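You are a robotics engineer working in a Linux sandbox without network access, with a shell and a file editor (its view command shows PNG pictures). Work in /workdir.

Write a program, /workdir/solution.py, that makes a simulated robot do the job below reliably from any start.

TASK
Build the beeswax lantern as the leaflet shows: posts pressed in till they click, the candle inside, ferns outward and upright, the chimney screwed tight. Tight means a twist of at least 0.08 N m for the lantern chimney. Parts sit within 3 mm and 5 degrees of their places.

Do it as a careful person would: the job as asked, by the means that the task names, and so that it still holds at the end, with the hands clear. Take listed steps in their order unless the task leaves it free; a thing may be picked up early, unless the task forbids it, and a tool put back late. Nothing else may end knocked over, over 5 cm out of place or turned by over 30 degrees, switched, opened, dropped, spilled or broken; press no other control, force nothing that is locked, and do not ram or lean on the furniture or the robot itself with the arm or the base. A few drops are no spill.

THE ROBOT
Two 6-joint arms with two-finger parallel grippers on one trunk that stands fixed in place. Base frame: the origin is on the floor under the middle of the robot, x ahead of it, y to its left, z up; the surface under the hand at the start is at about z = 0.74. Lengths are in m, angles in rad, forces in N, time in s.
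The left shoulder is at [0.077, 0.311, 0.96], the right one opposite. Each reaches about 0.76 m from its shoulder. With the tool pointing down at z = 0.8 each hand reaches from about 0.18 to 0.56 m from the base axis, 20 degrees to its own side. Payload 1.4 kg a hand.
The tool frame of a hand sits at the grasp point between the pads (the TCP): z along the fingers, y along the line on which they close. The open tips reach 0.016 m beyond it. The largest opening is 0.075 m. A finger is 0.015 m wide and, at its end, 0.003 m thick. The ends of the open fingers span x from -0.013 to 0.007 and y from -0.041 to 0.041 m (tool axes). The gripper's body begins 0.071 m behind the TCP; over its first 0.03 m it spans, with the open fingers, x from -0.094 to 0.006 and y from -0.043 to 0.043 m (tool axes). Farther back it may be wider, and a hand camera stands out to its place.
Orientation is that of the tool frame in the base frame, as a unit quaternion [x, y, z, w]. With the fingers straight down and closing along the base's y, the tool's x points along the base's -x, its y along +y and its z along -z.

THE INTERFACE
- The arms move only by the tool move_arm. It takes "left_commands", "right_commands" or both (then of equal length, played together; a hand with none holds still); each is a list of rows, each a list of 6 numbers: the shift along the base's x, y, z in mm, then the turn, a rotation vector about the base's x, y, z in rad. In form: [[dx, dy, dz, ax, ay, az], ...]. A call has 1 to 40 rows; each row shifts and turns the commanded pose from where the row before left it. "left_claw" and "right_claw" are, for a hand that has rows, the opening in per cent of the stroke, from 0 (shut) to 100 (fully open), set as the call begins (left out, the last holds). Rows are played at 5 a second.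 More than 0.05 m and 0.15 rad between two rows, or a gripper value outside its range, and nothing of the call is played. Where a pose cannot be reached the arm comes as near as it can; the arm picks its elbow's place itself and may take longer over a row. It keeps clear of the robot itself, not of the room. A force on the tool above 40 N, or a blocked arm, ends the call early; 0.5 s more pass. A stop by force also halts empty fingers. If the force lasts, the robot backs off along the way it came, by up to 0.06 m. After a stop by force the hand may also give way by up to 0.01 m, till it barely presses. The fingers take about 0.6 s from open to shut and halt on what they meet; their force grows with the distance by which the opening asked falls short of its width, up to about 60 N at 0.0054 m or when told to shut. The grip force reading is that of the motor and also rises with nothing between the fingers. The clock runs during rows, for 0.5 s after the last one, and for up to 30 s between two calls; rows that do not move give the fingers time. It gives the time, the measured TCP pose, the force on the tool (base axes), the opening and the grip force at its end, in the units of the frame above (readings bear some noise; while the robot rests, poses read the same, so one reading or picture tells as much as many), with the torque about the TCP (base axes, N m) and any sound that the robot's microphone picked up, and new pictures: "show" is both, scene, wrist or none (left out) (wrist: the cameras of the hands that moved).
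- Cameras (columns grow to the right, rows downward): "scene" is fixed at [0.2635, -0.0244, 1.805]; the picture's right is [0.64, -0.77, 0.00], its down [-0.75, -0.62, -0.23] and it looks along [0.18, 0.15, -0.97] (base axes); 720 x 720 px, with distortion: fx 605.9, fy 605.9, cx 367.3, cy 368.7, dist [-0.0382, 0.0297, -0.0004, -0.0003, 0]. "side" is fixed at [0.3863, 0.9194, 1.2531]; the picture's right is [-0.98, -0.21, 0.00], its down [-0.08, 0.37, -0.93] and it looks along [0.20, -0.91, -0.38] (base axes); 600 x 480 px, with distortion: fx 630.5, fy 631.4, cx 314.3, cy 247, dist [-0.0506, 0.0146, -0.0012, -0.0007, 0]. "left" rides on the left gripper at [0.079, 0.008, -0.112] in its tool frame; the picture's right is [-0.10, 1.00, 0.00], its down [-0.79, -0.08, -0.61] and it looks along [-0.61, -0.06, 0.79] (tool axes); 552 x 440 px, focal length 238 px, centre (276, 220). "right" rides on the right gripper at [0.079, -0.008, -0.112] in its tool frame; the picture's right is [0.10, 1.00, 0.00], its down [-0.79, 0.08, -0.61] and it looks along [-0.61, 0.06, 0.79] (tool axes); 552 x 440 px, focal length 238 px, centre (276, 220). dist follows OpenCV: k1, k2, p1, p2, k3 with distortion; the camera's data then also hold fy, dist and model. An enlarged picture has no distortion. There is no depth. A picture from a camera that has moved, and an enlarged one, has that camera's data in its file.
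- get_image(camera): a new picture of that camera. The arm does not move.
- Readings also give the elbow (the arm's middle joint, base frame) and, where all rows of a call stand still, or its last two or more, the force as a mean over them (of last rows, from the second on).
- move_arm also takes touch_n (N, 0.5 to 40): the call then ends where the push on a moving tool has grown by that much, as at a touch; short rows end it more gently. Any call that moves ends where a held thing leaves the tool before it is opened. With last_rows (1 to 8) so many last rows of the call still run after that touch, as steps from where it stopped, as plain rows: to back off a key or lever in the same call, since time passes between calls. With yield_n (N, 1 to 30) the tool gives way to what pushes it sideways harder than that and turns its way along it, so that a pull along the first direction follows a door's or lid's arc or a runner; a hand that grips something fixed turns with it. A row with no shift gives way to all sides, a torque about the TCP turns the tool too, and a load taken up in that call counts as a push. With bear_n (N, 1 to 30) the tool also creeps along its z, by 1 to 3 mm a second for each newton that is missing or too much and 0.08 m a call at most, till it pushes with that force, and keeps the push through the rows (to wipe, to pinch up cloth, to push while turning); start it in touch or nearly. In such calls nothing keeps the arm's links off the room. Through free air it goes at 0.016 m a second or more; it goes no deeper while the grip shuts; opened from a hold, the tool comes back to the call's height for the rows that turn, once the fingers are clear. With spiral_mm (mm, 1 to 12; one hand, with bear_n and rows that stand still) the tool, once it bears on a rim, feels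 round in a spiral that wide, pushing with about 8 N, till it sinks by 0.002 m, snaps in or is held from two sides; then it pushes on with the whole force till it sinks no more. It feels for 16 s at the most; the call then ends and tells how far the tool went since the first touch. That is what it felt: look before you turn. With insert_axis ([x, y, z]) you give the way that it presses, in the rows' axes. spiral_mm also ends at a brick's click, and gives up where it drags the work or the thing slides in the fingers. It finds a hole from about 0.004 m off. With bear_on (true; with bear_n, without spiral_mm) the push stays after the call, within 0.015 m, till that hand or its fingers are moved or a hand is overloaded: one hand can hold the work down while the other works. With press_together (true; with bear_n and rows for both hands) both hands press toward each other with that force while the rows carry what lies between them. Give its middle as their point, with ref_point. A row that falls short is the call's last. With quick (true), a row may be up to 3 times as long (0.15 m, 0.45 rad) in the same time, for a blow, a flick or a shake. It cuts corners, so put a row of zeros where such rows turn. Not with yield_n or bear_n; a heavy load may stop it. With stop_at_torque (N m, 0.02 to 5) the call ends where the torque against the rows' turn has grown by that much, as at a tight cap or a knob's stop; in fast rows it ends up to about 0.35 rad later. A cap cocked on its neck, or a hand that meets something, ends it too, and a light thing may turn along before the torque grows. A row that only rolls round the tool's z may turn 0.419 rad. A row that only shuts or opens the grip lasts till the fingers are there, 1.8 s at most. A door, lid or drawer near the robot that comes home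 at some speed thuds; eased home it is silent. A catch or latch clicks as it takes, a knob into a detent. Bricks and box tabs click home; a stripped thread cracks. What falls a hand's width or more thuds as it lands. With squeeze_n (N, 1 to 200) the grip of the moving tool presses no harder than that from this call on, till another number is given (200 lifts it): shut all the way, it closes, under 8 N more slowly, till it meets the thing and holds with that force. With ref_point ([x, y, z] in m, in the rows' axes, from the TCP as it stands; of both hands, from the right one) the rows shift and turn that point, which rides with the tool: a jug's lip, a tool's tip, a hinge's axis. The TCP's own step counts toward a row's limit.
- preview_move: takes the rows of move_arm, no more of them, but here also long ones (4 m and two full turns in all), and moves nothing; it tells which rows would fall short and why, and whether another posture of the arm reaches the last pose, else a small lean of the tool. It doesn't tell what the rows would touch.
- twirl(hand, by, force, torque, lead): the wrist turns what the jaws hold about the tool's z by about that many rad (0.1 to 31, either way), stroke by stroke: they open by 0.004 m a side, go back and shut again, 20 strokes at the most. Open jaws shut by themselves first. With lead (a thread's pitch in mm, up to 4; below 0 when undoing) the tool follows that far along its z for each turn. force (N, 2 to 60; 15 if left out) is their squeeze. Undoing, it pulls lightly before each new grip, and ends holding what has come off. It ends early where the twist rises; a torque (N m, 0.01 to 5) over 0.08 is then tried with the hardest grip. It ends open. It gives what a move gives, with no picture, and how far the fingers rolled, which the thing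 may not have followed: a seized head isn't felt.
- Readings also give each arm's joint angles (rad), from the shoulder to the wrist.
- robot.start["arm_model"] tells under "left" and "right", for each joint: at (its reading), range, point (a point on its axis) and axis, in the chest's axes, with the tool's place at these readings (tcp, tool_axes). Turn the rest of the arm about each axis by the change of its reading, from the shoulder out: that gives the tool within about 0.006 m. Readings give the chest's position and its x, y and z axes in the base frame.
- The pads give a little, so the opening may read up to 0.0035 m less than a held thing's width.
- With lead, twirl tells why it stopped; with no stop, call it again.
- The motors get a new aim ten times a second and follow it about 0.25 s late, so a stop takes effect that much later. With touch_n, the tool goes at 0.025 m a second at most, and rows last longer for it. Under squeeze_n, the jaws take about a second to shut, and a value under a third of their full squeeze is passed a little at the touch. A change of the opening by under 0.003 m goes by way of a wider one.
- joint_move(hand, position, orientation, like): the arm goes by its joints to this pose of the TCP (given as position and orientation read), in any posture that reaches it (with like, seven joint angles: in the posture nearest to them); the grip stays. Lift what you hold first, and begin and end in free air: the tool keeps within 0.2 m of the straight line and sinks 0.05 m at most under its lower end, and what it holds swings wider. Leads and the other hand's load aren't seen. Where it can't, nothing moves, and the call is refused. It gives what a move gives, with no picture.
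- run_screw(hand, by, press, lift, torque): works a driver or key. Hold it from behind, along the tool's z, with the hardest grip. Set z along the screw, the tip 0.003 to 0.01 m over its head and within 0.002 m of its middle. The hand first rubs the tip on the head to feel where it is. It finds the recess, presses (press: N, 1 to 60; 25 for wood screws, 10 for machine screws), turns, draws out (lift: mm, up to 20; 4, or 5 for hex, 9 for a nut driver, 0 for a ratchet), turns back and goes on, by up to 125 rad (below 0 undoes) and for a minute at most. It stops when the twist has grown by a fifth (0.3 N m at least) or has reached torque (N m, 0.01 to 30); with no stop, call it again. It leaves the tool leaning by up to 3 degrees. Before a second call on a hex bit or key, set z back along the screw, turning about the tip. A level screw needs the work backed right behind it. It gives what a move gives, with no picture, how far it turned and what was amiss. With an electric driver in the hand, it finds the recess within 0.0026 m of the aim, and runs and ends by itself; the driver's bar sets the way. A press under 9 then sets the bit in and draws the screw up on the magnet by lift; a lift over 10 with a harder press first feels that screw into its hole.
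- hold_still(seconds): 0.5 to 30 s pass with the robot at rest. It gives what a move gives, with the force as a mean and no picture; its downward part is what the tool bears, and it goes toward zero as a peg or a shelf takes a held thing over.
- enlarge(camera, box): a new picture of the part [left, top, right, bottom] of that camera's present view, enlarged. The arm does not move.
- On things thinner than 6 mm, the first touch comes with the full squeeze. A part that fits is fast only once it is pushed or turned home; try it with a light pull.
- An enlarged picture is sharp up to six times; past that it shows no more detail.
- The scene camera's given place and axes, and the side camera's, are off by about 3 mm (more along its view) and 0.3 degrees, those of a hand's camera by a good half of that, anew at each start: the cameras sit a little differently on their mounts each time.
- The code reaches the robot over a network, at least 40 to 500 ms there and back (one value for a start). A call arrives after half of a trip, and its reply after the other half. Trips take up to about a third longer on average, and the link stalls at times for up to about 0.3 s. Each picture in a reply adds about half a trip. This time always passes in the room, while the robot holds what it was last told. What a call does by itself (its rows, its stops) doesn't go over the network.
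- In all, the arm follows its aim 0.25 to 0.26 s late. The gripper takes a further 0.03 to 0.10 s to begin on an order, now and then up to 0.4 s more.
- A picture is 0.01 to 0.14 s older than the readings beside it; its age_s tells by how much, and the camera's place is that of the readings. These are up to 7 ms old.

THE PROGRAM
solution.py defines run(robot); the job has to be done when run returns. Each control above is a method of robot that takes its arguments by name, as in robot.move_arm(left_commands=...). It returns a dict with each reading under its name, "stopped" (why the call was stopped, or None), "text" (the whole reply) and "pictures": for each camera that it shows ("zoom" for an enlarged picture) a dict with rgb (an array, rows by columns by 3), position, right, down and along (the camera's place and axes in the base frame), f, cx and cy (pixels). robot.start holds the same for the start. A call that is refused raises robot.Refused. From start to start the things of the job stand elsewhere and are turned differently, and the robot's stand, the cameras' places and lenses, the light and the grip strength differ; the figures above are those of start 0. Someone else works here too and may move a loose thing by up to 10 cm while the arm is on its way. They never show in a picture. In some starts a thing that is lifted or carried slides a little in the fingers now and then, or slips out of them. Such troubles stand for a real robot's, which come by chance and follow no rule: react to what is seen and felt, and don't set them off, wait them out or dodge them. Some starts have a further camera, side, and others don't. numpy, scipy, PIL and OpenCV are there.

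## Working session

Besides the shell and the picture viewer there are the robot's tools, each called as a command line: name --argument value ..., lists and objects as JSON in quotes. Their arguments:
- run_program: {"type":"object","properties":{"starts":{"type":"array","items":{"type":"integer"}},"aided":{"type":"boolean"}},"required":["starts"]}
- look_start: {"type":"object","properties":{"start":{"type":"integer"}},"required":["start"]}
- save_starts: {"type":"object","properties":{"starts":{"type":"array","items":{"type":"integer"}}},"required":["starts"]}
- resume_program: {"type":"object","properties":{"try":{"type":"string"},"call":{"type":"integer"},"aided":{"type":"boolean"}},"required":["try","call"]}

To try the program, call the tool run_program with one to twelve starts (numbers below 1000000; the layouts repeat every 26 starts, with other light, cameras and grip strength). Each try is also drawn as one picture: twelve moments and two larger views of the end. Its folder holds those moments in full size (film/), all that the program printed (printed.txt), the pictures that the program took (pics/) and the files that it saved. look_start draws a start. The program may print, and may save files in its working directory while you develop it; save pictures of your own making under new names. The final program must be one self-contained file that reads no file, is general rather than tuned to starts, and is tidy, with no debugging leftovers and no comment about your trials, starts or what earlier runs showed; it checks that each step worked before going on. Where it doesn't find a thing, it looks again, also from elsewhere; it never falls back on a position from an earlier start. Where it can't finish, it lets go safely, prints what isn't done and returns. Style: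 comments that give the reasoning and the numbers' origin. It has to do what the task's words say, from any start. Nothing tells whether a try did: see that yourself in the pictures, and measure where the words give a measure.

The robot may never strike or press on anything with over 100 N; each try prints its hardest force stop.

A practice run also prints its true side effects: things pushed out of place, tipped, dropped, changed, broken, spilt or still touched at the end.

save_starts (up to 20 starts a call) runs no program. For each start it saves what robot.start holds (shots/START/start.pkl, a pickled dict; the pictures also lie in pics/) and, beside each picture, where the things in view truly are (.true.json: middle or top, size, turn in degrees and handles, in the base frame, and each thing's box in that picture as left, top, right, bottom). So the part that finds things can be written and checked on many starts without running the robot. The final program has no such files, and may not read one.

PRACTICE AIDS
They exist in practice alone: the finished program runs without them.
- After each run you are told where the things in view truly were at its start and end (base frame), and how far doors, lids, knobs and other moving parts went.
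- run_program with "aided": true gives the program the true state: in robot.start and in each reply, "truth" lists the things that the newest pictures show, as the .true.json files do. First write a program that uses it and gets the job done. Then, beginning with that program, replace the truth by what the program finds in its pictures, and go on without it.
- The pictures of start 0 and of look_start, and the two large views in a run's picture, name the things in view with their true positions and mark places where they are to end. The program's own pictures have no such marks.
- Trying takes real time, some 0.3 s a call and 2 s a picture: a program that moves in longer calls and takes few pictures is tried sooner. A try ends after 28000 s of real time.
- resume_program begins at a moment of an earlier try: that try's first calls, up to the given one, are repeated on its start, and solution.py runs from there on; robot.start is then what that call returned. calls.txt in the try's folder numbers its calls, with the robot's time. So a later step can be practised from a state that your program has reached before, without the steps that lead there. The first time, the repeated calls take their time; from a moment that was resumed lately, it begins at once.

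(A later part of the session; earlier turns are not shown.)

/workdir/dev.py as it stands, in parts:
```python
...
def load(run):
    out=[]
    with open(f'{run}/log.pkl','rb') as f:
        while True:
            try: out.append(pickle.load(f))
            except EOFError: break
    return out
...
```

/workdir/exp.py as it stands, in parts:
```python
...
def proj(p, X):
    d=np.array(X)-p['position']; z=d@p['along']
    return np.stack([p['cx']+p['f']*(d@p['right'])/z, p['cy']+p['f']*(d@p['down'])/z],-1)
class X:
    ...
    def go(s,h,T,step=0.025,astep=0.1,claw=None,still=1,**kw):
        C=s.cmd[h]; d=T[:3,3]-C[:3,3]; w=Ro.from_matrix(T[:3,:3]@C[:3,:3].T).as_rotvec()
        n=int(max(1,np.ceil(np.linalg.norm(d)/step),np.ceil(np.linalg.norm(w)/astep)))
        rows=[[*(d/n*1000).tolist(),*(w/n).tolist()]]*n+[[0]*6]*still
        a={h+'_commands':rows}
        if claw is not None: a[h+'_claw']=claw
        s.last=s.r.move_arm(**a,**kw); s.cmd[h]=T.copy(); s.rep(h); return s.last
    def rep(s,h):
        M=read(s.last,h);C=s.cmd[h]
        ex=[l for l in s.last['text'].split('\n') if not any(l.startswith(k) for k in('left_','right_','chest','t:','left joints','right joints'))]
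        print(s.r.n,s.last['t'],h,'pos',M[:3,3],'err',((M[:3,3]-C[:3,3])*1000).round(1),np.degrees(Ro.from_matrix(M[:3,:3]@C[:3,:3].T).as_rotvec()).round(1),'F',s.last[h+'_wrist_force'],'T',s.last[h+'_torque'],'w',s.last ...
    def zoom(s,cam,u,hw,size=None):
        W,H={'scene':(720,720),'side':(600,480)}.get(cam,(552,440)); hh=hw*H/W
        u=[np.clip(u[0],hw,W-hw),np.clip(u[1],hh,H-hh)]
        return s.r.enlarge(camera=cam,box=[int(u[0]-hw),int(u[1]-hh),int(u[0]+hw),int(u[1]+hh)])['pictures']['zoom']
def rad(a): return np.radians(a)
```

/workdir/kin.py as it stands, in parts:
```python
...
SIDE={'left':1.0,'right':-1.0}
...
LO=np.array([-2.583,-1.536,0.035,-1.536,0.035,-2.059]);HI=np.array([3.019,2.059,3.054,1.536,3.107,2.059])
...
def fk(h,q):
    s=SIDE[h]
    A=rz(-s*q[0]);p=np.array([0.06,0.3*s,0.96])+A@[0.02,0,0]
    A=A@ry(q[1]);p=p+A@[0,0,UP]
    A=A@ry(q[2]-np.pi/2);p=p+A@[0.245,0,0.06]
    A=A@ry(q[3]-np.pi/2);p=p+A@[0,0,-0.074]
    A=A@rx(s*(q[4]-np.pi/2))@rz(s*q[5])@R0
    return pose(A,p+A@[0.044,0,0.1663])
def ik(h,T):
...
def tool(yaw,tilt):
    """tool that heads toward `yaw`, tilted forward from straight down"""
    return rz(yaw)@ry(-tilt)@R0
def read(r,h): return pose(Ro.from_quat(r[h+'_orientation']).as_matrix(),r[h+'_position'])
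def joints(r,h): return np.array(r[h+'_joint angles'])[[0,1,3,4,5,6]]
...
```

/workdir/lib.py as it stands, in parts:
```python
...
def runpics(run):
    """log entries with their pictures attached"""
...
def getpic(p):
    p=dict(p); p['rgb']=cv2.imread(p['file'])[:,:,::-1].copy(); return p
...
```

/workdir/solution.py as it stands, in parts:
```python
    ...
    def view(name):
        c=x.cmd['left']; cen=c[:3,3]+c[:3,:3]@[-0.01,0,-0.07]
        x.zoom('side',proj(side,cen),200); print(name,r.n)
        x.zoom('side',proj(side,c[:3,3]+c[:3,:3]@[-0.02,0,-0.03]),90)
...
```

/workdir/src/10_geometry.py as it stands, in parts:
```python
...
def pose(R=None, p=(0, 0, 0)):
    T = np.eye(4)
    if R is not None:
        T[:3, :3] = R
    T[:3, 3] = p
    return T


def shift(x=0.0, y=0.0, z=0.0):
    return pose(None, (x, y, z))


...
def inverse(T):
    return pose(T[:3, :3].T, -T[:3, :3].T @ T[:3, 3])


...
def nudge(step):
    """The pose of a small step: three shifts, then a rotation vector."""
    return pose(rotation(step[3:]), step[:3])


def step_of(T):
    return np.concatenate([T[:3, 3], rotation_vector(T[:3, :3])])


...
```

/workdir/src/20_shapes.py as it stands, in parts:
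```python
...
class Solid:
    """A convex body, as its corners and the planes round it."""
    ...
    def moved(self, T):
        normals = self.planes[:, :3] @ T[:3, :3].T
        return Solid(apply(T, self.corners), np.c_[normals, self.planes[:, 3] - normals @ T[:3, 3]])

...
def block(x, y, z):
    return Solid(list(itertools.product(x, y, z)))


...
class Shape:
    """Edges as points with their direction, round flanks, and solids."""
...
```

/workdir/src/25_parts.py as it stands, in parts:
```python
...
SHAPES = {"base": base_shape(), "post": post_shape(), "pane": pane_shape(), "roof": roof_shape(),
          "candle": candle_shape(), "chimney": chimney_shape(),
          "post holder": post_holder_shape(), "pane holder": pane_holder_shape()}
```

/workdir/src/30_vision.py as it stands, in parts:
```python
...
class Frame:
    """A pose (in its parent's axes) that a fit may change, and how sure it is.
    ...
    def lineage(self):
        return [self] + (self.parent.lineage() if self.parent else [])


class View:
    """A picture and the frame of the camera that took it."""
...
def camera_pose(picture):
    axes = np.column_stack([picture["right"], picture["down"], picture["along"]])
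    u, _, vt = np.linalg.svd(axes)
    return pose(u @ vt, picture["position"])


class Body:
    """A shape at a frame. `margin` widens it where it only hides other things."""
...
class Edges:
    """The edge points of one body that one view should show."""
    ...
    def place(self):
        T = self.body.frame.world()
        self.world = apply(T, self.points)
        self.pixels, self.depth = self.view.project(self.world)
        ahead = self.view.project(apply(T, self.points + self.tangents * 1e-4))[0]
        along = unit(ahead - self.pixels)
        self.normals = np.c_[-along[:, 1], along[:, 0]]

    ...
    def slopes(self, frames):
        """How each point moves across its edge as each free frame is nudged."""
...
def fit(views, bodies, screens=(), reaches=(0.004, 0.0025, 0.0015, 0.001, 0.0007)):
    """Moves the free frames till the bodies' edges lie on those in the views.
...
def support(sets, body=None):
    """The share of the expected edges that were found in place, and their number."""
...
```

View /workdir/v/a.png

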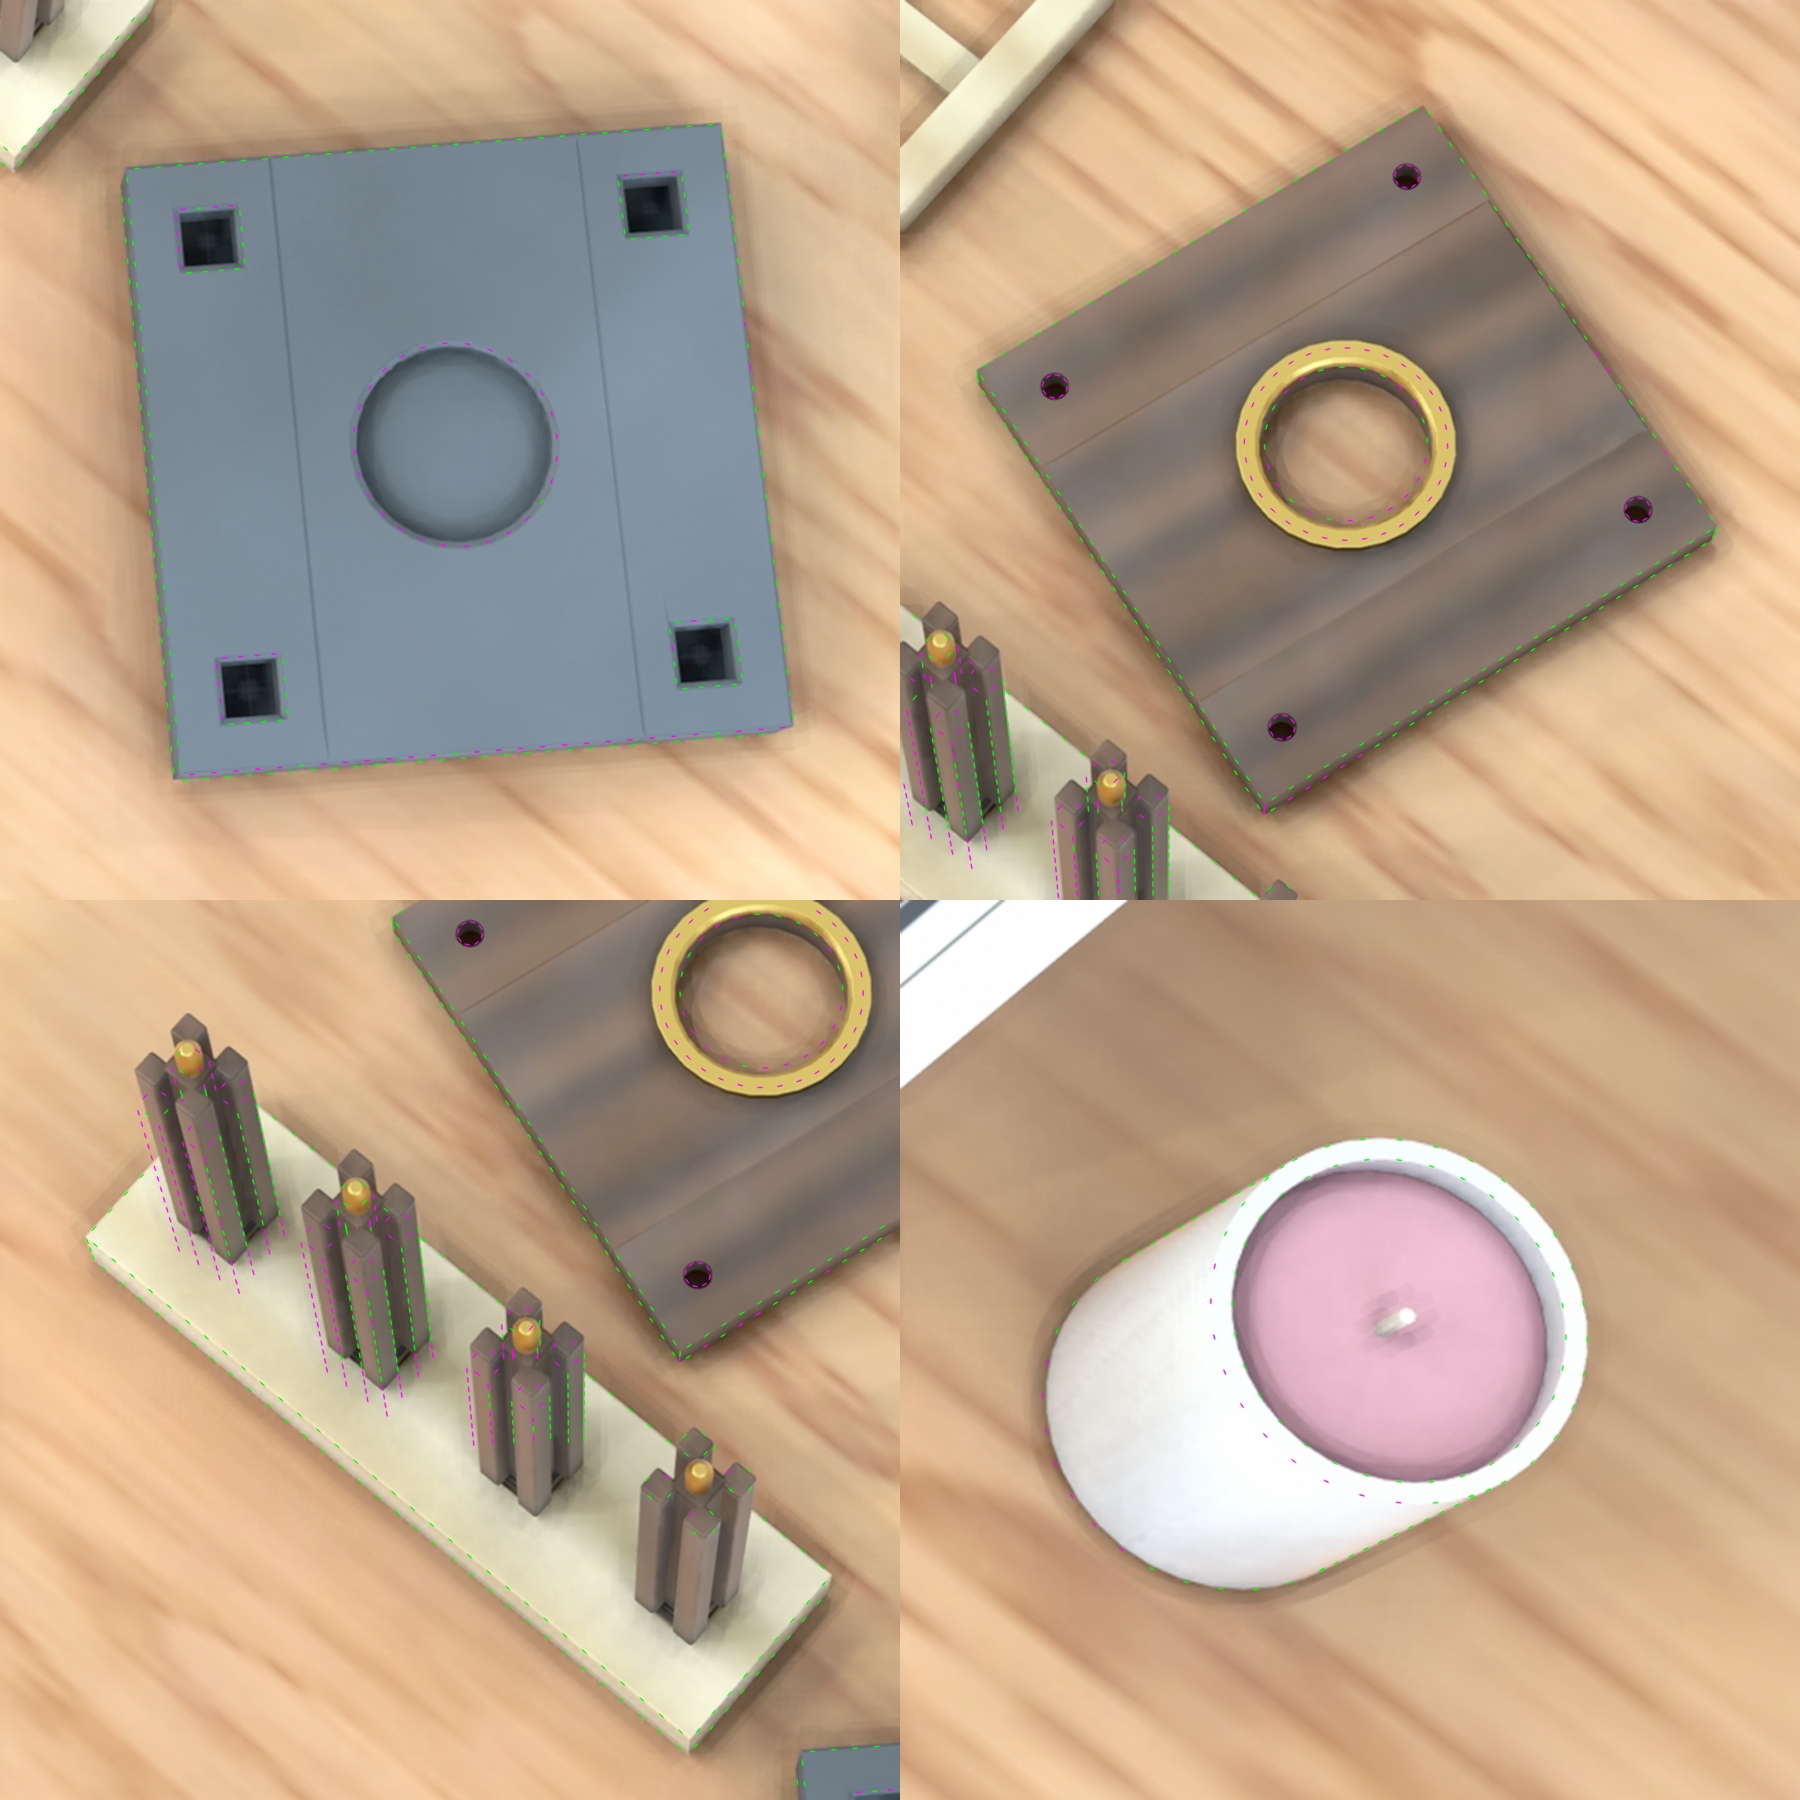

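View /workdir/v/b.png

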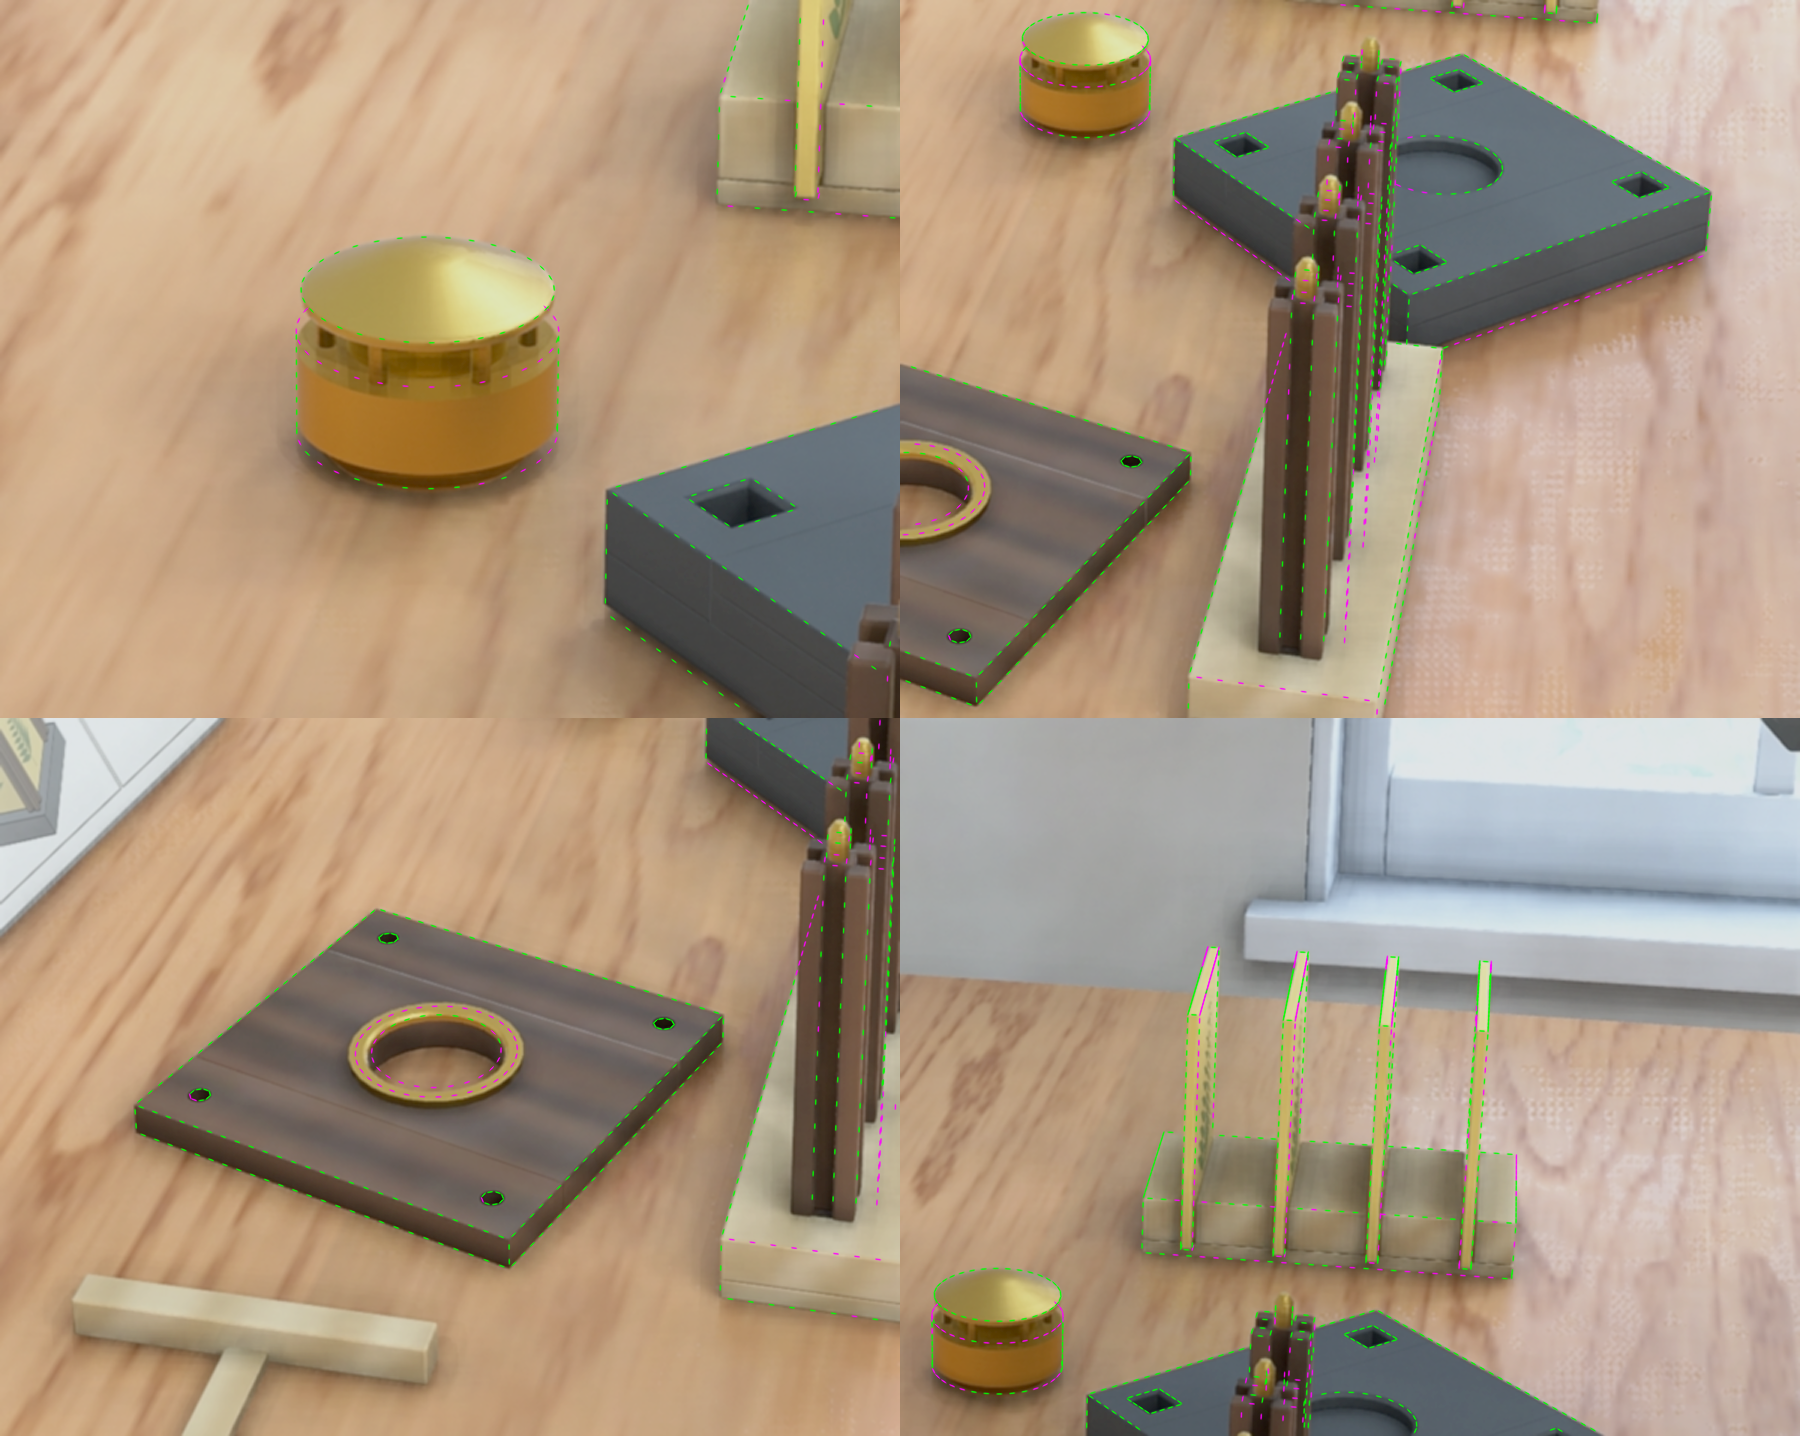

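```bash
cd /workdir; cat >> src/30_vision.py <<'E'
def edge_maps(image):
    """For eight directions, how clear a colour step across that direction each pixel has."""
    gx = cv2.Sobel(image, cv2.CV_32F, 1, 0, scale=1 / 8)
    gy = cv2.Sobel(image, cv2.CV_32F, 0, 1, scale=1 / 8)
    xx, yy, xy = (gx * gx).sum(2), (gy * gy).sum(2), (gx * gy).sum(2)
    total = xx + yy + 1e-6
    contrast = np.sqrt(total) / (image.mean(2) + 25)
    clear = contrast / (contrast + 0.15)
    maps = []
    for a in np.arange(8) * np.pi / 8:
        c, s = math.cos(a), math.sin(a)
        share = (c * c * xx + s * s * yy + 2 * c * s * xy) / total
        maps.append((clear * share ** 4).astype(np.float32))
    return maps


def seek(view, bodies, screens, frame, tries=40, keep=3, grain=0.001):
    """Likely poses of a frame that is too far off for `fit` to catch, best first.

    Poses are drawn from the frame's spread. Each one's edges are slid across
    the picture, reduced to `grain` m a pixel, to where they match best.
    """
    start = frame.T.copy()
    sets = [Edges(view, body, list(bodies) + list(screens)) for body in bodies]
    sets = [edges for edges in sets if len(edges.points)]
    if not sets:
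        return [start]
    for edges in sets:
        edges.place()
    scale = min(1.0, np.median(np.concatenate([e.depth for e in sets])) / view.f / grain)
    sway = np.concatenate([norm(e.slopes([frame]) * frame.spread, axis=1) for e in sets])
    reach = int(np.clip(2.5 * np.percentile(sway, 80) * scale, 3, 60))
    small = cv2.resize(view.image, None, fx=scale, fy=scale, interpolation=cv2.INTER_AREA)
    pad = 2 * reach + 1
    maps = np.array([cv2.copyMakeBorder(m, pad, pad, pad, pad, cv2.BORDER_CONSTANT, value=float(m.mean()) * 2)
                     for m in edge_maps(small)])
    windows = np.lib.stride_tricks.sliding_window_view(maps, (pad, pad), axis=(1, 2))
    weights = np.concatenate([e.weights for e in sets])
    chance = np.random.default_rng(0)
    chosen = chance.permutation(len(weights))[:400]
    found = []
    for attempt in range(tries):
        drawn = chance.normal(size=6) * frame.spread * (attempt > 0)
        frame.T = start @ nudge(drawn)
        for edges in sets:
            edges.place()
        pixels = np.vstack([e.pixels for e in sets])
        normals = np.vstack([e.normals for e in sets])
        if attempt == 0:
            home = pixels.mean(0)
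        recentre = home - pixels.mean(0)
        corner = np.floor((pixels[chosen] + recentre) * scale).astype(int) + pad - reach
        corner = np.clip(corner, 0, np.array(windows.shape[2:0:-1]) - 1)
        bins = np.round(np.arctan2(normals[chosen, 1], normals[chosen, 0]) / (np.pi / 8)).astype(int) % 8
        score = np.tensordot(weights[chosen].astype(np.float32), windows[bins, corner[:, 1], corner[:, 0]], 1)
        row, column = np.unravel_index(score.argmax(), score.shape)
        slide = recentre + (np.array([column, row]) - reach) / scale
        # The pose that the spread makes likeliest among those that slide the edges so.
        J = np.vstack([e.slopes([frame]) for e in sets]) * scale * 0.3
        prior = 1 / frame.spread ** 2
        change = np.linalg.solve(J.T @ J + np.diag(prior), J.T @ (normals @ slide) * scale * 0.3 - prior * drawn)
        found.append((score.max(), (pixels.mean(0) + slide) * scale, frame.T @ nudge(change)))
    frame.T = start
    found.sort(key=lambda item: -item[0])
    best = []
    for item in found:
        if len(best) < keep and item[0] > 0.8 * found[0][0] and all(norm(item[1] - b[1]) > 2.5 for b in best):
            best.append(item)
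    return [item[2] for item in best]


def locate(views, bodies, screens, frame, **search):
    """Seeks a frame in the first view, then fits all views; keeps the best outcome."""
    frames = [f for item in list(views) + list(bodies) for f in item.frame.lineage()]
    before = [f.T.copy() for f in frames]
    moving = [b for b in bodies if (frame in b.frame.lineage()) != (frame in views[0].frame.lineage())]
    rest = [b for b in bodies if b not in moving]
    best = None
    for guess in seek(views[0], moving, rest + list(screens), frame, **search):
        for f, T in zip(frames, before):
            f.T = T.copy()
        frame.T = guess
        sets = fit(views, bodies, screens)
        share, count = support([e for e in sets if e.body in moving])
        if best is None or share * count > best[0]:
            best = share * count, sets, [(f.T, getattr(f, "doubt", None)) for f in frames]
    for f, (T, doubt) in zip(frames, best[2]):
        f.T, f.doubt = T, doubt
    for edges in best[1]:
        edges.place()
    return best[1]


E
cat >> src/25_parts.py <<'E'
def finger_solids(side):
    """One finger in the tool's axes, with its pad in the plane y = 0.

    It is a plate that widens toward -x and thickens outward from the tip to
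    the gripper's body; sizes as an enlarged picture of the hand shows them.
    """
    levels = [(0.016, -0.009, 0.003, 0.003), (-0.012, -0.030, 0.005, 0.007),
              (-0.040, -0.052, 0.007, 0.016), (-0.062, -0.092, 0.008, 0.025), (-0.072, -0.092, 0.008, 0.025)]
    slices = [[(x, side * y, z) for x in (x0, x1) for y in (0, thick)] for z, x0, x1, thick in levels]
    return [Solid(a + b) for a, b in zip(slices, slices[1:])]


FINGERS = {side: finger_solids(side) for side in (1, -1)}
PALM = [block((-0.094, 0.008), (-0.047, 0.047), (-0.098, -0.071)),
        block((-0.092, -0.014), (-0.031, 0.031), (-0.2, -0.098))]


def gripper_shape(opening):
    shape = Shape()
    shape.solids = PALM + [s.moved(shift(y=side * opening / 2)) for side in FINGERS for s in FINGERS[side]]
    return shape


E
cat > t2.py <<'E'
from lib import *
import kin
cams,TP=pickle.load(open('v/w0.pkl','rb'))
L=runpics('runs/005_start0')
base=Body(SHAPES['base'],Frame(dict(TP)['base']))
ims=[]
for k,e in enumerate(L):
    if e[0]>=62 and e[1]=='move_arm':
        p=getpic(e[3]['pictures']['right']); z=getpic(L[k+1][3]['pictures']['zoom'])
        Tr=kin.read(e[3],'right'); mount=inverse(Tr)@camera_pose(p)
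        hand=Frame(Tr,[.006]*3+[.05]*3); cam=Frame(mount,None,hand)
        V=[View(p,cam),View(z,cam)]
        t=time.time()
        S=locate(V,[base],[Body(gripper_shape(0.075),hand,0.002)],hand)
        d=step_of(inverse(Tr)@hand.T); 
        print(e[0],'%.2fs'%(time.time()-t),'%.2f %d'%support(S),'tool',(d[:3]*1000).round(1),(d[3:]/DEG).round(2),'world',(Tr[:3,:3]@d[:3]*1000).round(1),(Tr[:3,:3]@d[3:]/DEG).round(2),'sd',(np.sqrt(np.diag(hand.doubt))*1000).round(2), kin.joints(e[3],'right'))
print(mount)
E
python3 t2.py
```

```text
62 0.41s 0.76 428 tool [ 4.9 -4.6  0.2] [0.89 1.58 2.88] world [-1.7 -6.3 -1.5] [-0.88  1.33 -3.  ] sd [0.31 0.45 0.16 2.91 2.12 0.93] [0.604 0.574 1.382 0.918 1.588 0.077]
64 0.25s 0.62 384 tool [ 4.7 -3.8 -0.5] [0.54 1.73 3.03] world [-0.8 -6.   0.5] [-1.55  0.88 -3.05] sd [0.28 0.54 0.14 4.29 2.33 0.92] [ 0.616  1.119  0.538  1.473  1.578 -0.147]
66 0.32s 0.80 301 tool [-4.6 -0.7  3.5] [ 2.08 -0.57  2.33] world [ 3.3 -4.5 -1.7] [-1.25  0.43 -2.88] sd [0.19 0.27 0.13 2.29 1.66 0.93] [0.63  0.81  1.133 1.162 1.913 1.428]
68 0.31s 0.75 279 tool [ 5.1 -1.3  3.1] [0.66 2.8  2.77] world [-0.9 -2.6 -5.5] [-1.19  2.72 -2.66] sd [0.12 0.25 0.13 2.24 1.32 0.93] [ 0.583  0.464  1.785  0.298  1.471 -0.148]
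70 0.23s 0.84 433 tool [10.4  0.5 -0.6] [-1.3   1.42  3.26] world [ -0.6 -10.3  -1.4] [-1.39  1.89 -2.98] sd [0.4  0.32 0.15 2.14 2.71 0.77] [ 0.625  0.806  0.981  1.236  1.424 -0.932]
72 0.33s 0.69 439 tool [ 1.  -5.7  3.1] [1.68 1.11 2.12] world [ 0.6 -5.7 -3.2] [-0.44  1.09 -2.68] sd [0.11 0.12 0.19 1.26 1.47 0.82] [0.735 0.487 1.834 0.431 1.908 0.665]
[[ 0.0963 -0.7878 -0.6084  0.0786]
 [ 0.9954  0.0755  0.0597 -0.0064]
 [-0.0011 -0.6113  0.7914 -0.1127]
 [ 0.      0.      0.      1.    ]]
```

```bash
cd /workdir; cat > solution.py <<'E'
import sys; sys.path.insert(0,'/workdir')
from exp import *
def jgo(x,h,T,**kw):
    q0=ik(h,x.cmd[h])[0];q1=ik(h,T)[0]
    n=int(max(2,np.ceil(abs((q1-q0)*[1.6,1.6,1.6,1.2,1,1]).max()/0.09)))
    Ts=[fk(h,q0+(q1-q0)*k/n) for k in range(n+1)];Ts[0]=x.cmd[h]
    rows=[[*((B[:3,3]-A[:3,3])*1000).tolist(),*Ro.from_matrix(B[:3,:3]@A[:3,:3].T).as_rotvec().tolist()] for A,B in zip(Ts,Ts[1:])]+[[0]*6]
    x.last=x.r.move_arm(**{h+'_commands':rows},**kw); x.cmd[h]=T; x.rep(h)
def run(robot):
    x=X(robot); r=x.r; rng=np.random.default_rng(1)
    park={h:pose(tool(SIDE[h]*rad(60),rad(10)),[0.2,SIDE[h]*0.52,1.0]) for h in SIDE}
    for h in SIDE: jgo(x,h,park[h])
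    for box in ([0,0,720,720],):
        r.enlarge(camera='scene',box=box)
    sc=robot.start['pictures']['scene']
    for c in ([0.45,0,0.76],[0.42,0.26,0.78],[0.48,-0.28,0.78],[0.62,0.3,0.75]): x.zoom('scene',proj(sc,c),110)
    for h in SIDE:
        k=0;prev=x.cmd[h]
        while k<30:
            p=np.array([rng.uniform(0.27,0.55),SIDE[h]*rng.uniform(-0.08,0.38),rng.uniform(0.94,1.0)])
            b=np.arctan2(p[1]-0.3*SIDE[h],p[0]-0.06)
            T=pose(tool(b+rad(rng.uniform(-75,75)),rad(rng.uniform(0,40))),p)
            q,sl=ik(h,T)
            if sl<0.01 or (q<LO+.08).any() or (q>HI-.08).any(): continue
            q0=ik(h,x.cmd[h])[0]
            if min(fk(h,q0+(q-q0)*s)[2,3] for s in np.linspace(0,1,10))<0.93: continue
            jgo(x,h,T); r.get_image(camera=h); k+=1
            if k%6==0:
                for s in (1,-1):
                    jgo(x,h,fk(h,q+s*0.03*np.array([1,1,1,1,1,1]))); jgo(x,h,T); r.get_image(camera=h)
        jgo(x,h,park[h])
E
```

```text
(no output)
```

run_program --starts '[11,18,25]'

```text
start 11: the program ran to its end; ended at 317 s after 189 calls; force stops 0; side effects: none; picture: runs/006_start11/film.png
truly, at the start (base frame, m): lantern base middle [0.387, 0.074, 0.753], turned 91.0 degrees; votive candle middle [0.714, -0.254, 0.765], turned -55.0 degrees; beeswax pane middle [0.492, -0.221, 0.8], turned -60.0 degrees; beeswax pane middle [0.527, -0.201, 0.8], turned -60.0 degrees; beeswax pane middle [0.562, -0.181, 0.8], turned -60.0 degrees; beeswax pane middle [0.596, -0.161, 0.8], turned -60.0 degrees; lantern roof middle [0.665, 0.131, 0.746], turned 67.0 degrees; lantern post middle [0.455, 0.337, 0.814], turned -121.0 degrees; lantern post middle [0.43, 0.296, 0.814], turned -121.0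 degrees; lantern post middle [0.406, 0.255, 0.814], turned -121.0 degrees; lantern post middle [0.381, 0.214, 0.814], turned -121.0 degrees; lantern chimney middle [0.55, 0.449, 0.762], turned -40.0 degrees; post holder middle [0.418, 0.275, 0.75], turned -121.0 degrees; roof rest middle [0.653, 0.355, 0.746], turned -90.0 degrees; pane holder middle [0.544, -0.191, 0.753], turned -60.0 degrees
truly, at the end (base frame, m): lantern base middle [0.387, 0.074, 0.753], turned 91.0 degrees; votive candle middle [0.714, -0.254, 0.765], turned -55.0 degrees; beeswax pane middle [0.492, -0.221, 0.8], turned -60.0 degrees; beeswax pane middle [0.527, -0.201, 0.8], turned -60.0 degrees; beeswax pane middle [0.562, -0.181, 0.8], turned -60.0 degrees; beeswax pane middle [0.596, -0.161, 0.8], turned -60.0 degrees; lantern roof middle [0.665, 0.131, 0.746], turned 67.0 degrees; lantern post middle [0.455, 0.337, 0.814], turned -121.0 degrees; lantern post middle [0.43, 0.296, 0.814], turned -121.0 degrees; lantern post middle [0.406, 0.255, 0.814], turned -121.0 degrees; lantern post middle [0.381, 0.214, 0.814], turned -121.0 degrees; lantern chimney middle [0.55, 0.449, 0.762], turned -40.0 degrees; post holder middle [0.418, 0.275, 0.75], turned -121.0 degrees
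 
159 266.3 right pos [ 0.4145 -0.1433  0.9722] err [-1.7 -2.9 -0.3] [0.5 0.5 0.2] F [-1.5, -2.0, -0.8] T [0.0, 0.04, 0.04] w 0.0749 0.0  
161 269.9 right pos [ 0.3513 -0.3414  0.9697] err [ 3.5 -1.6 -1.2] [-0.3 -0.1 -0.2] F [1.5, -0.6, 0.7] T [-0.03, -0.02, -0.03] w 0.0749 0.1  
163 274.0 right pos [0.4542 0.0053 0.9704] err [-1.8 -0.8  3.9] [ 0.5  0.  -0.2] F [-0.2, 0.1, -0.4] T [0.03, 0.01, -0.01] w 0.0749 0.1  
165 275.5 right pos [0.4404 0.0057 0.9473] err [ 1.6 -0.7  5.4] [ 0.6 -0.5  0.2] F [3.1, 2.1, 2.1] T [0.0, 0.04, 0.03] w 0.0749 0.1  
166 276.8 right pos [0.454  0.0042 0.9553] err [ -2.   -1.9 -11.2] [-1.   1.3 -0.3] F [-2.9, -2.7, -2.3] T [-0.01, -0.04, -0.03] w 0.0749 0.0  
168 278.3 right pos [0.4719 0.0032 0.9862] err [-0.4 -0.9 -6.6] [-0.7  0.7 -0.2] F [2.5, 1.4, 0.9] T [-0.03, 0.04, -0.04] w 0.0749 0.0  
169 279.5 right pos [0.4574 0.0043 0.9696] err [ 1.4 -1.8  3.1] [ 0.1 -0.1  0.1] F [-2.7, -3.2, -0.7] T [0.0, -0.01, 0.02] w 0.0749 0.1  
171 284.0 right pos [ 0.3773 -0.2297  0.9511] err [ 0.6  1.1 -1.1] [0.2 0.5 0.5] F [2.1, 0.2, 0.2] T [0.03, 0.04, 0.04] w 0.0749 0.0  
173 287.2 right pos [0.3907 0.02   1.0001] err [ 1.  -3.6  2.2] [-0.1 -0.2 -0.6] F [-2.5, -2.7, -0.4] T [0.0, -0.02, -0.05] w 0.0749 0.1  
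175 291.3 right pos [ 0.3736 -0.3533  0.9875] err [ 3.5  1.4 -1.2] [ 0.5 -0.2 -0. ] F [2.4, 0.0, 0.9] T [0.04, -0.01, -0.03] w 0.0749 0.0  
177 296.4 right pos [ 0.4036 -0.0986  0.9788] err [-0.  -1.1  2. ] [ 0.5 -0.   0.2] F [1.1, 0.3, 0.5] T [0.03, 0.04, 0.0] w 0.0749 0.0  
179 301.8 right pos [ 0.4042 -0.2149  0.9613] err [ 0.7 -0.7 -1.7] [-0.5  0.4 -0. ] F [0.3, 0.3, -0.5] T [-0.06, 0.0, -0.01] w 0.0749 0.1  
181 307.1 right pos [ 0.3557 -0.2935  0.9672] err [ 1.8  0.9 -0.8] [0.4 0.5 0.4] F [1.9, 0.0, 1.6] T [0.05, 0.06, 0.03] w 0.0749 0.1  
183 308.6 right pos [ 0.3416 -0.2906  0.9561] err [ 2.3 -0.6  3.4] [ 0.5 -0.8  0.3] F [0.6, -0.3, 1.8] T [0.01, -0.02, -0.01] w 0.0749 0.0  
184 309.8 right pos [ 0.3513 -0.2954  0.9632] err [-2.6 -1.  -4.8] [-0.3  1.3 -0.3] F [-0.5, -0.3, -1.2] T [-0.02, 0.04, 0.01] w 0.0749 0.1  
186 311.3 right pos [ 0.3654 -0.3004  0.9805] err [-2.2 -0.7 -4.5] [-0.1  1.1 -0.4] F [0.5, 0.5, 0.0] T [-0.01, 0.03, 0.01] w 0.0749 0.1  
187 312.5 right pos [ 0.3567 -0.2952  0.9722] err [ 2.8 -0.8  4.2] [ 0.4 -1.1  0.1] F [-0.9, -0.7, -0.7] T [0.03, -0.02, 0.02] w 0.0749 0.1  
189 317.2 right pos [ 0.1995 -0.5194  0.9967] err [-0.5  0.6 -3.3] [ 0.4  0.8 -0.1] F [1.2, -0.6, 0.0] T [0.02, 0.04, 0.0] w 0.0749 0.1

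start 18: the program ran to its end; ended at 298 s after 189 calls; force stops 0; side effects: none; picture: runs/006_start18/film.png
truly, at the start (base frame, m): lantern base middle [0.382, -0.055, 0.753], turned 81.0 degrees; votive candle middle [0.534, 0.043, 0.765], turned 163.0 degrees; beeswax pane middle [0.399, -0.234, 0.8], turned -74.0 degrees; beeswax pane middle [0.437, -0.223, 0.8], turned -74.0 degrees; beeswax pane middle [0.476, -0.212, 0.8], turned -74.0 degrees; beeswax pane middle [0.514, -0.201, 0.8], turned -74.0 degrees; lantern roof middle [0.326, 0.121, 0.746], turned 90.0 degrees; lantern post middle [0.487, 0.296, 0.814], turned -82.0 degrees; lantern post middle [0.494, 0.249, 0.814], turned -82.0 degrees; lantern post middle [0.501, 0.201, 0.814], turned -82.0 degrees; lantern post middle [0.508, 0.154, 0.814], turned -82.0 degrees; lantern chimney middle [0.703, 0.173, 0.762], turned -91.0 degrees; pane holder middle [0.456, -0.218, 0.753], turned -74.0 degrees; post holder middle [0.498, 0.225, 0.75], turned -82.0 degrees; roof rest middle [0.603, 0.305, 0.746], turned -90.0 degrees
truly, at the end (base frame, m): lantern base middle [0.382, -0.055, 0.753], turned 81.0 degrees; votive candle middle [0.534, 0.043, 0.765], turned 163.0 degrees; beeswax pane middle [0.399, -0.234, 0.8], turned -74.0 degrees; beeswax pane middle [0.437, -0.223, 0.8], turned -74.0 degrees; beeswax pane middle [0.476, -0.212, 0.8], turned -74.0 degrees; beeswax pane middle [0.514, -0.201, 0.8], turned -74.0 degrees; lantern roof middle [0.326, 0.121, 0.746], turned 90.0 degrees; lantern post middle [0.487, 0.296, 0.814], turned -82.0 degrees; lantern post middle [0.494, 0.249, 0.814], turned -82.0 degrees; lantern post middle [0.501, 0.201, 0.814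], turned -82.0 degrees; lantern post middle [0.508, 0.154, 0.814], turned -82.0 degrees; lantern chimney middle [0.703, 0.173, 0.762], turned -91.0 degrees
.03, 0.02, 0.01] w 0.075 0.0  
159 249.8 right pos [ 0.4145 -0.1423  0.9726] err [-1.7 -1.9  0.1] [0.2 0.4 0.3] F [-2.3, -2.9, -1.0] T [0.03, 0.02, 0.01] w 0.075 0.1  
161 253.2 right pos [ 0.3508 -0.341   0.9688] err [ 3.  -1.2 -2.1] [-0.2  0.  -0.3] F [1.9, 0.6, 0.0] T [-0.03, -0.04, -0.03] w 0.075 0.2  
163 257.1 right pos [0.4534 0.0037 0.9696] err [-2.6 -2.4  3.1] [ 0.3  0.4 -0.4] F [-3.8, -1.8, -1.0] T [-0.01, 0.01, -0.01] w 0.075 0.1  
165 258.4 right pos [0.4411 0.0066 0.9491] err [2.3 0.2 7.2] [ 0.8 -0.6  0.3] F [-1.0, -0.4, 1.1] T [0.04, 0.0, 0.05] w 0.075 0.1  
166 259.6 right pos [0.4527 0.0044 0.9572] err [-3.3 -1.7 -9.3] [-1.3  1.3 -0.2] F [0.1, 0.3, -1.6] T [-0.05, 0.01, -0.02] w 0.075 0.0  
168 260.9 right pos [0.4711 0.0039 0.9856] err [-1.2 -0.2 -7.2] [-0.6  0.9 -0.3] F [-0.6, -0.7, -0.4] T [-0.01, 0.03, -0.05] w 0.075 0.1  
169 262.1 right pos [0.4578 0.0069 0.9761] err [1.8 0.8 9.6] [ 1.2 -0.8 -0.1] F [-0.4, 0.4, 1.6] T [0.01, -0.03, 0.04] w 0.075 0.1  
171 266.4 right pos [ 0.3782 -0.2291  0.951 ] err [ 1.5  1.7 -1.2] [0.  0.5 0.6] F [3.0, 0.8, -0.3] T [0.0, 0.03, 0.04] w 0.075 0.0  
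173 269.4 right pos [0.3895 0.0203 1.0001] err [-0.2 -3.3  2.2] [ 0.  -0.1 -0.6] F [-2.4, -1.2, -1.2] T [0.02, -0.03, -0.04] w 0.075 0.0  
175 273.3 right pos [ 0.3728 -0.3533  0.9863] err [ 2.7  1.4 -2.4] [0.5 0.4 0. ] F [1.4, 0.7, -0.1] T [0.02, 0.02, -0.04] w 0.075 0.0  
177 278.2 right pos [ 0.4035 -0.0987  0.98  ] err [-0.1 -1.2  3.2] [ 0.5 -0.   0.1] F [-1.7, -2.9, -2.5] T [0.0, 0.0, 0.0] w 0.075 0.0  
179 283.3 right pos [ 0.4038 -0.2142  0.9616] err [ 0.3 -0.  -1.4] [-0.3  0.6 -0.1] F [-1.6, 0.3, -0.1] T [-0.01, 0.0, -0.04] w 0.075 0.1  
181 288.4 right pos [ 0.3539 -0.293   0.9677] err [-0.   1.4 -0.3] [0.3 0.4 0.5] F [1.9, 0.6, 1.4] T [0.02, 0.04, 0.01] w 0.075 0.0  
183 289.7 right pos [ 0.3414 -0.2904  0.9567] err [ 2.1 -0.4  4. ] [ 0.3 -1.   0. ] F [-1.8, -0.6, 0.8] T [0.04, -0.03, 0.04] w 0.075 0.0  
184 290.9 right pos [ 0.3518 -0.2946  0.964 ] err [-2.1 -0.2 -4. ] [-0.5  1.1 -0.3] F [-0.4, 0.7, -1.1] T [-0.01, 0.0, -0.02] w 0.075 0.0  
186 292.2 right pos [ 0.3662 -0.3005  0.9811] err [-1.4 -0.8 -3.9] [-0.4  1.  -0.3] F [0.2, 0.5, -0.4] T [-0.02, 0.0, -0.04] w 0.075 0.0  
187 293.4 right pos [ 0.3568 -0.2948  0.9725] err [ 2.9 -0.4  4.5] [ 0.3 -1.1  0.1] F [0.8, -1.0, 1.0] T [0.0, 0.0, 0.05] w 0.075 0.0  
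189 297.9 right pos [ 0.2017 -0.5212  0.9987] err [ 1.7 -1.2 -1.3] [0.  0.3 0. ] F [0.4, -1.3, -0.4] T [-0.05, 0.0, -0.04] w 0.075 0.2

start 25: the program ran to its end; ended at 309 s after 189 calls; force stops 0; side effects: none; picture: runs/006_start25/film.png
truly, at the start (base frame, m): lantern base middle [0.514, -0.017, 0.753], turned 4.0 degrees; votive candle middle [0.394, -0.241, 0.765], turned -97.0 degrees; beeswax pane middle [0.5, -0.22, 0.8], turned -126.0 degrees; beeswax pane middle [0.532, -0.243, 0.8], turned -126.0 degrees; beeswax pane middle [0.565, -0.267, 0.8], turned -126.0 degrees; beeswax pane middle [0.597, -0.291, 0.8], turned -126.0 degrees; lantern roof middle [0.762, 0.193, 0.746], turned 47.0 degrees; lantern post middle [0.43, 0.303, 0.814], turned -96.0 degrees; lantern post middle [0.425, 0.255, 0.814], turned -96.0 degrees; lantern post middle [0.42, 0.207, 0.814], turned -96.0 degrees; lantern post middle [0.415, 0.159, 0.814], turned -96.0 degrees; lantern chimney middle [0.242, 0.138, 0.762], turned 57.0 degrees; post holder middle [0.422, 0.231, 0.75], turned -96.0 degrees; pane holder middle [0.548, -0.255, 0.753], turned -126.0 degrees; roof rest middle [0.553, 0.255, 0.746], turned -90.0 degrees
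truly, at the end (base frame, m): lantern base middle [0.514, -0.017, 0.753], turned 4.0 degrees; votive candle middle [0.394, -0.241, 0.765], turned -97.0 degrees; beeswax pane middle [0.5, -0.22, 0.8], turned -126.0 degrees; beeswax pane middle [0.532, -0.243, 0.8], turned -126.0 degrees; beeswax pane middle [0.565, -0.267, 0.8], turned -126.0 degrees; beeswax pane middle [0.597, -0.291, 0.8], turned -126.0 degrees; lantern roof middle [0.762, 0.193, 0.746], turned 47.0 degrees; lantern post middle [0.43, 0.303, 0.814], turned -96.0 degrees; lantern post middle [0.425, 0.255, 0.814], turned -96.0 degrees; lantern post middle [0.42, 0.207, 0.814], turned -96.0 degrees; lantern post middle [0.415, 0.159, 0.814], turned -96.0 degrees; lantern chimney middle [0.242, 0.138, 0.762], turned 57.0 degrees; post holder middle [0.422, 0.231, 0.75], turned -96.0 degrees
.0753 0.1  
159 259.0 right pos [ 0.4144 -0.1434  0.9722] err [-1.8 -3.  -0.3] [0.2 0.5 0.2] F [-2.5, -2.1, -1.0] T [-0.02, 0.03, -0.01] w 0.0753 0.2  
161 262.6 right pos [ 0.3515 -0.3404  0.9698] err [ 3.7 -0.6 -1.1] [-0.6 -0.1 -0. ] F [2.1, -0.3, 1.4] T [-0.01, 0.01, 0.0] w 0.0753 0.0  
163 266.6 right pos [0.4537 0.0048 0.9706] err [-2.3 -1.3  4.1] [ 0.5  0.  -0.3] F [-3.8, -2.6, -1.9] T [0.03, 0.02, 0.01] w 0.0753 0.1  
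165 268.0 right pos [0.4408 0.0062 0.949 ] err [ 2.  -0.2  7.1] [ 0.8 -0.8  0.1] F [1.9, 1.5, 1.6] T [0.03, 0.02, 0.01] w 0.0753 0.1  
166 269.4 right pos [0.4554 0.006  0.9603] err [-0.6 -0.1 -6.2] [-0.5  0.6 -0.1] F [2.8, 2.1, -0.4] T [-0.02, 0.0, -0.02] w 0.0753 0.1  
168 270.8 right pos [0.4732 0.0048 0.9887] err [ 0.9  0.7 -4.1] [-0.3  0.3 -0.1] F [1.8, 1.9, 1.7] T [-0.02, 0.04, 0.02] w 0.0753 0.0  
169 272.0 right pos [0.4597 0.0062 0.9761] err [3.7 0.1 9.6] [ 1.  -1.2  0. ] F [2.1, 1.0, 2.4] T [0.01, 0.02, 0.08] w 0.0753 0.1  
171 276.4 right pos [ 0.3769 -0.2295  0.9513] err [ 0.2  1.3 -0.9] [0.  0.4 0.7] F [0.8, 0.7, -0.1] T [-0.03, -0.02, 0.04] w 0.0753 0.0  
173 279.7 right pos [0.3907 0.0201 0.9992] err [ 1.  -3.5  1.3] [ 0.  -0.4 -0.5] F [-1.3, -1.7, -0.4] T [-0.01, 0.04, 0.0] w 0.0753 0.1  
175 283.7 right pos [ 0.3729 -0.3546  0.9878] err [ 2.8  0.1 -0.9] [0.3 0.  0.3] F [1.7, -0.2, 0.7] T [0.05, 0.0, -0.03] w 0.0753 0.1  
177 288.7 right pos [ 0.4042 -0.0991  0.9798] err [ 0.6 -1.6  3. ] [ 0.4 -0.  -0. ] F [-3.5, -1.9, -2.1] T [0.05, -0.02, 0.0] w 0.0753 0.0  
179 293.9 right pos [ 0.4046 -0.2141  0.9607] err [ 1.1  0.1 -2.3] [-0.4  0.3  0. ] F [-1.6, 0.4, -0.6] T [-0.04, 0.0, -0.08] w 0.0753 0.1  
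181 299.1 right pos [ 0.3552 -0.2931  0.9673] err [ 1.3  1.3 -0.7] [0.4 0.6 0.7] F [2.6, 0.9, 0.3] T [0.02, 0.03, -0.01] w 0.0753 0.0  
183 300.5 right pos [ 0.3414 -0.2907  0.956 ] err [ 2.1 -0.7  3.3] [ 0.2 -0.7  0.2] F [-1.3, -0.2, -0.2] T [0.04, -0.03, 0.06] w 0.0753 0.1  
184 301.8 right pos [ 0.3516 -0.2946  0.9637] err [-2.3 -0.2 -4.3] [-0.   1.4 -0.1] F [1.8, 0.5, -0.7] T [-0.03, -0.02, -0.03] w 0.0753 0.1  
186 303.2 right pos [ 0.3658 -0.2997  0.9811] err [-1.8  0.  -3.9] [-0.2  1.1 -0. ] F [-0.5, -0.2, -2.0] T [0.02, 0.02, -0.01] w 0.0753 0.1  
187 304.4 right pos [ 0.3566 -0.2961  0.9728] err [ 2.7 -1.7  4.8] [ 0.2 -1.2 -0.1] F [-0.5, -1.8, 0.7] T [0.0, 0.0, 0.01] w 0.0753 0.0  
189 309.0 right pos [ 0.2012 -0.52    0.9964] err [ 1.2  0.  -3.6] [0.4 0.4 0. ] F [0.4, -0.7, -0.3] T [-0.05, 0.0, 0.01] w 0.0753 0.0
```

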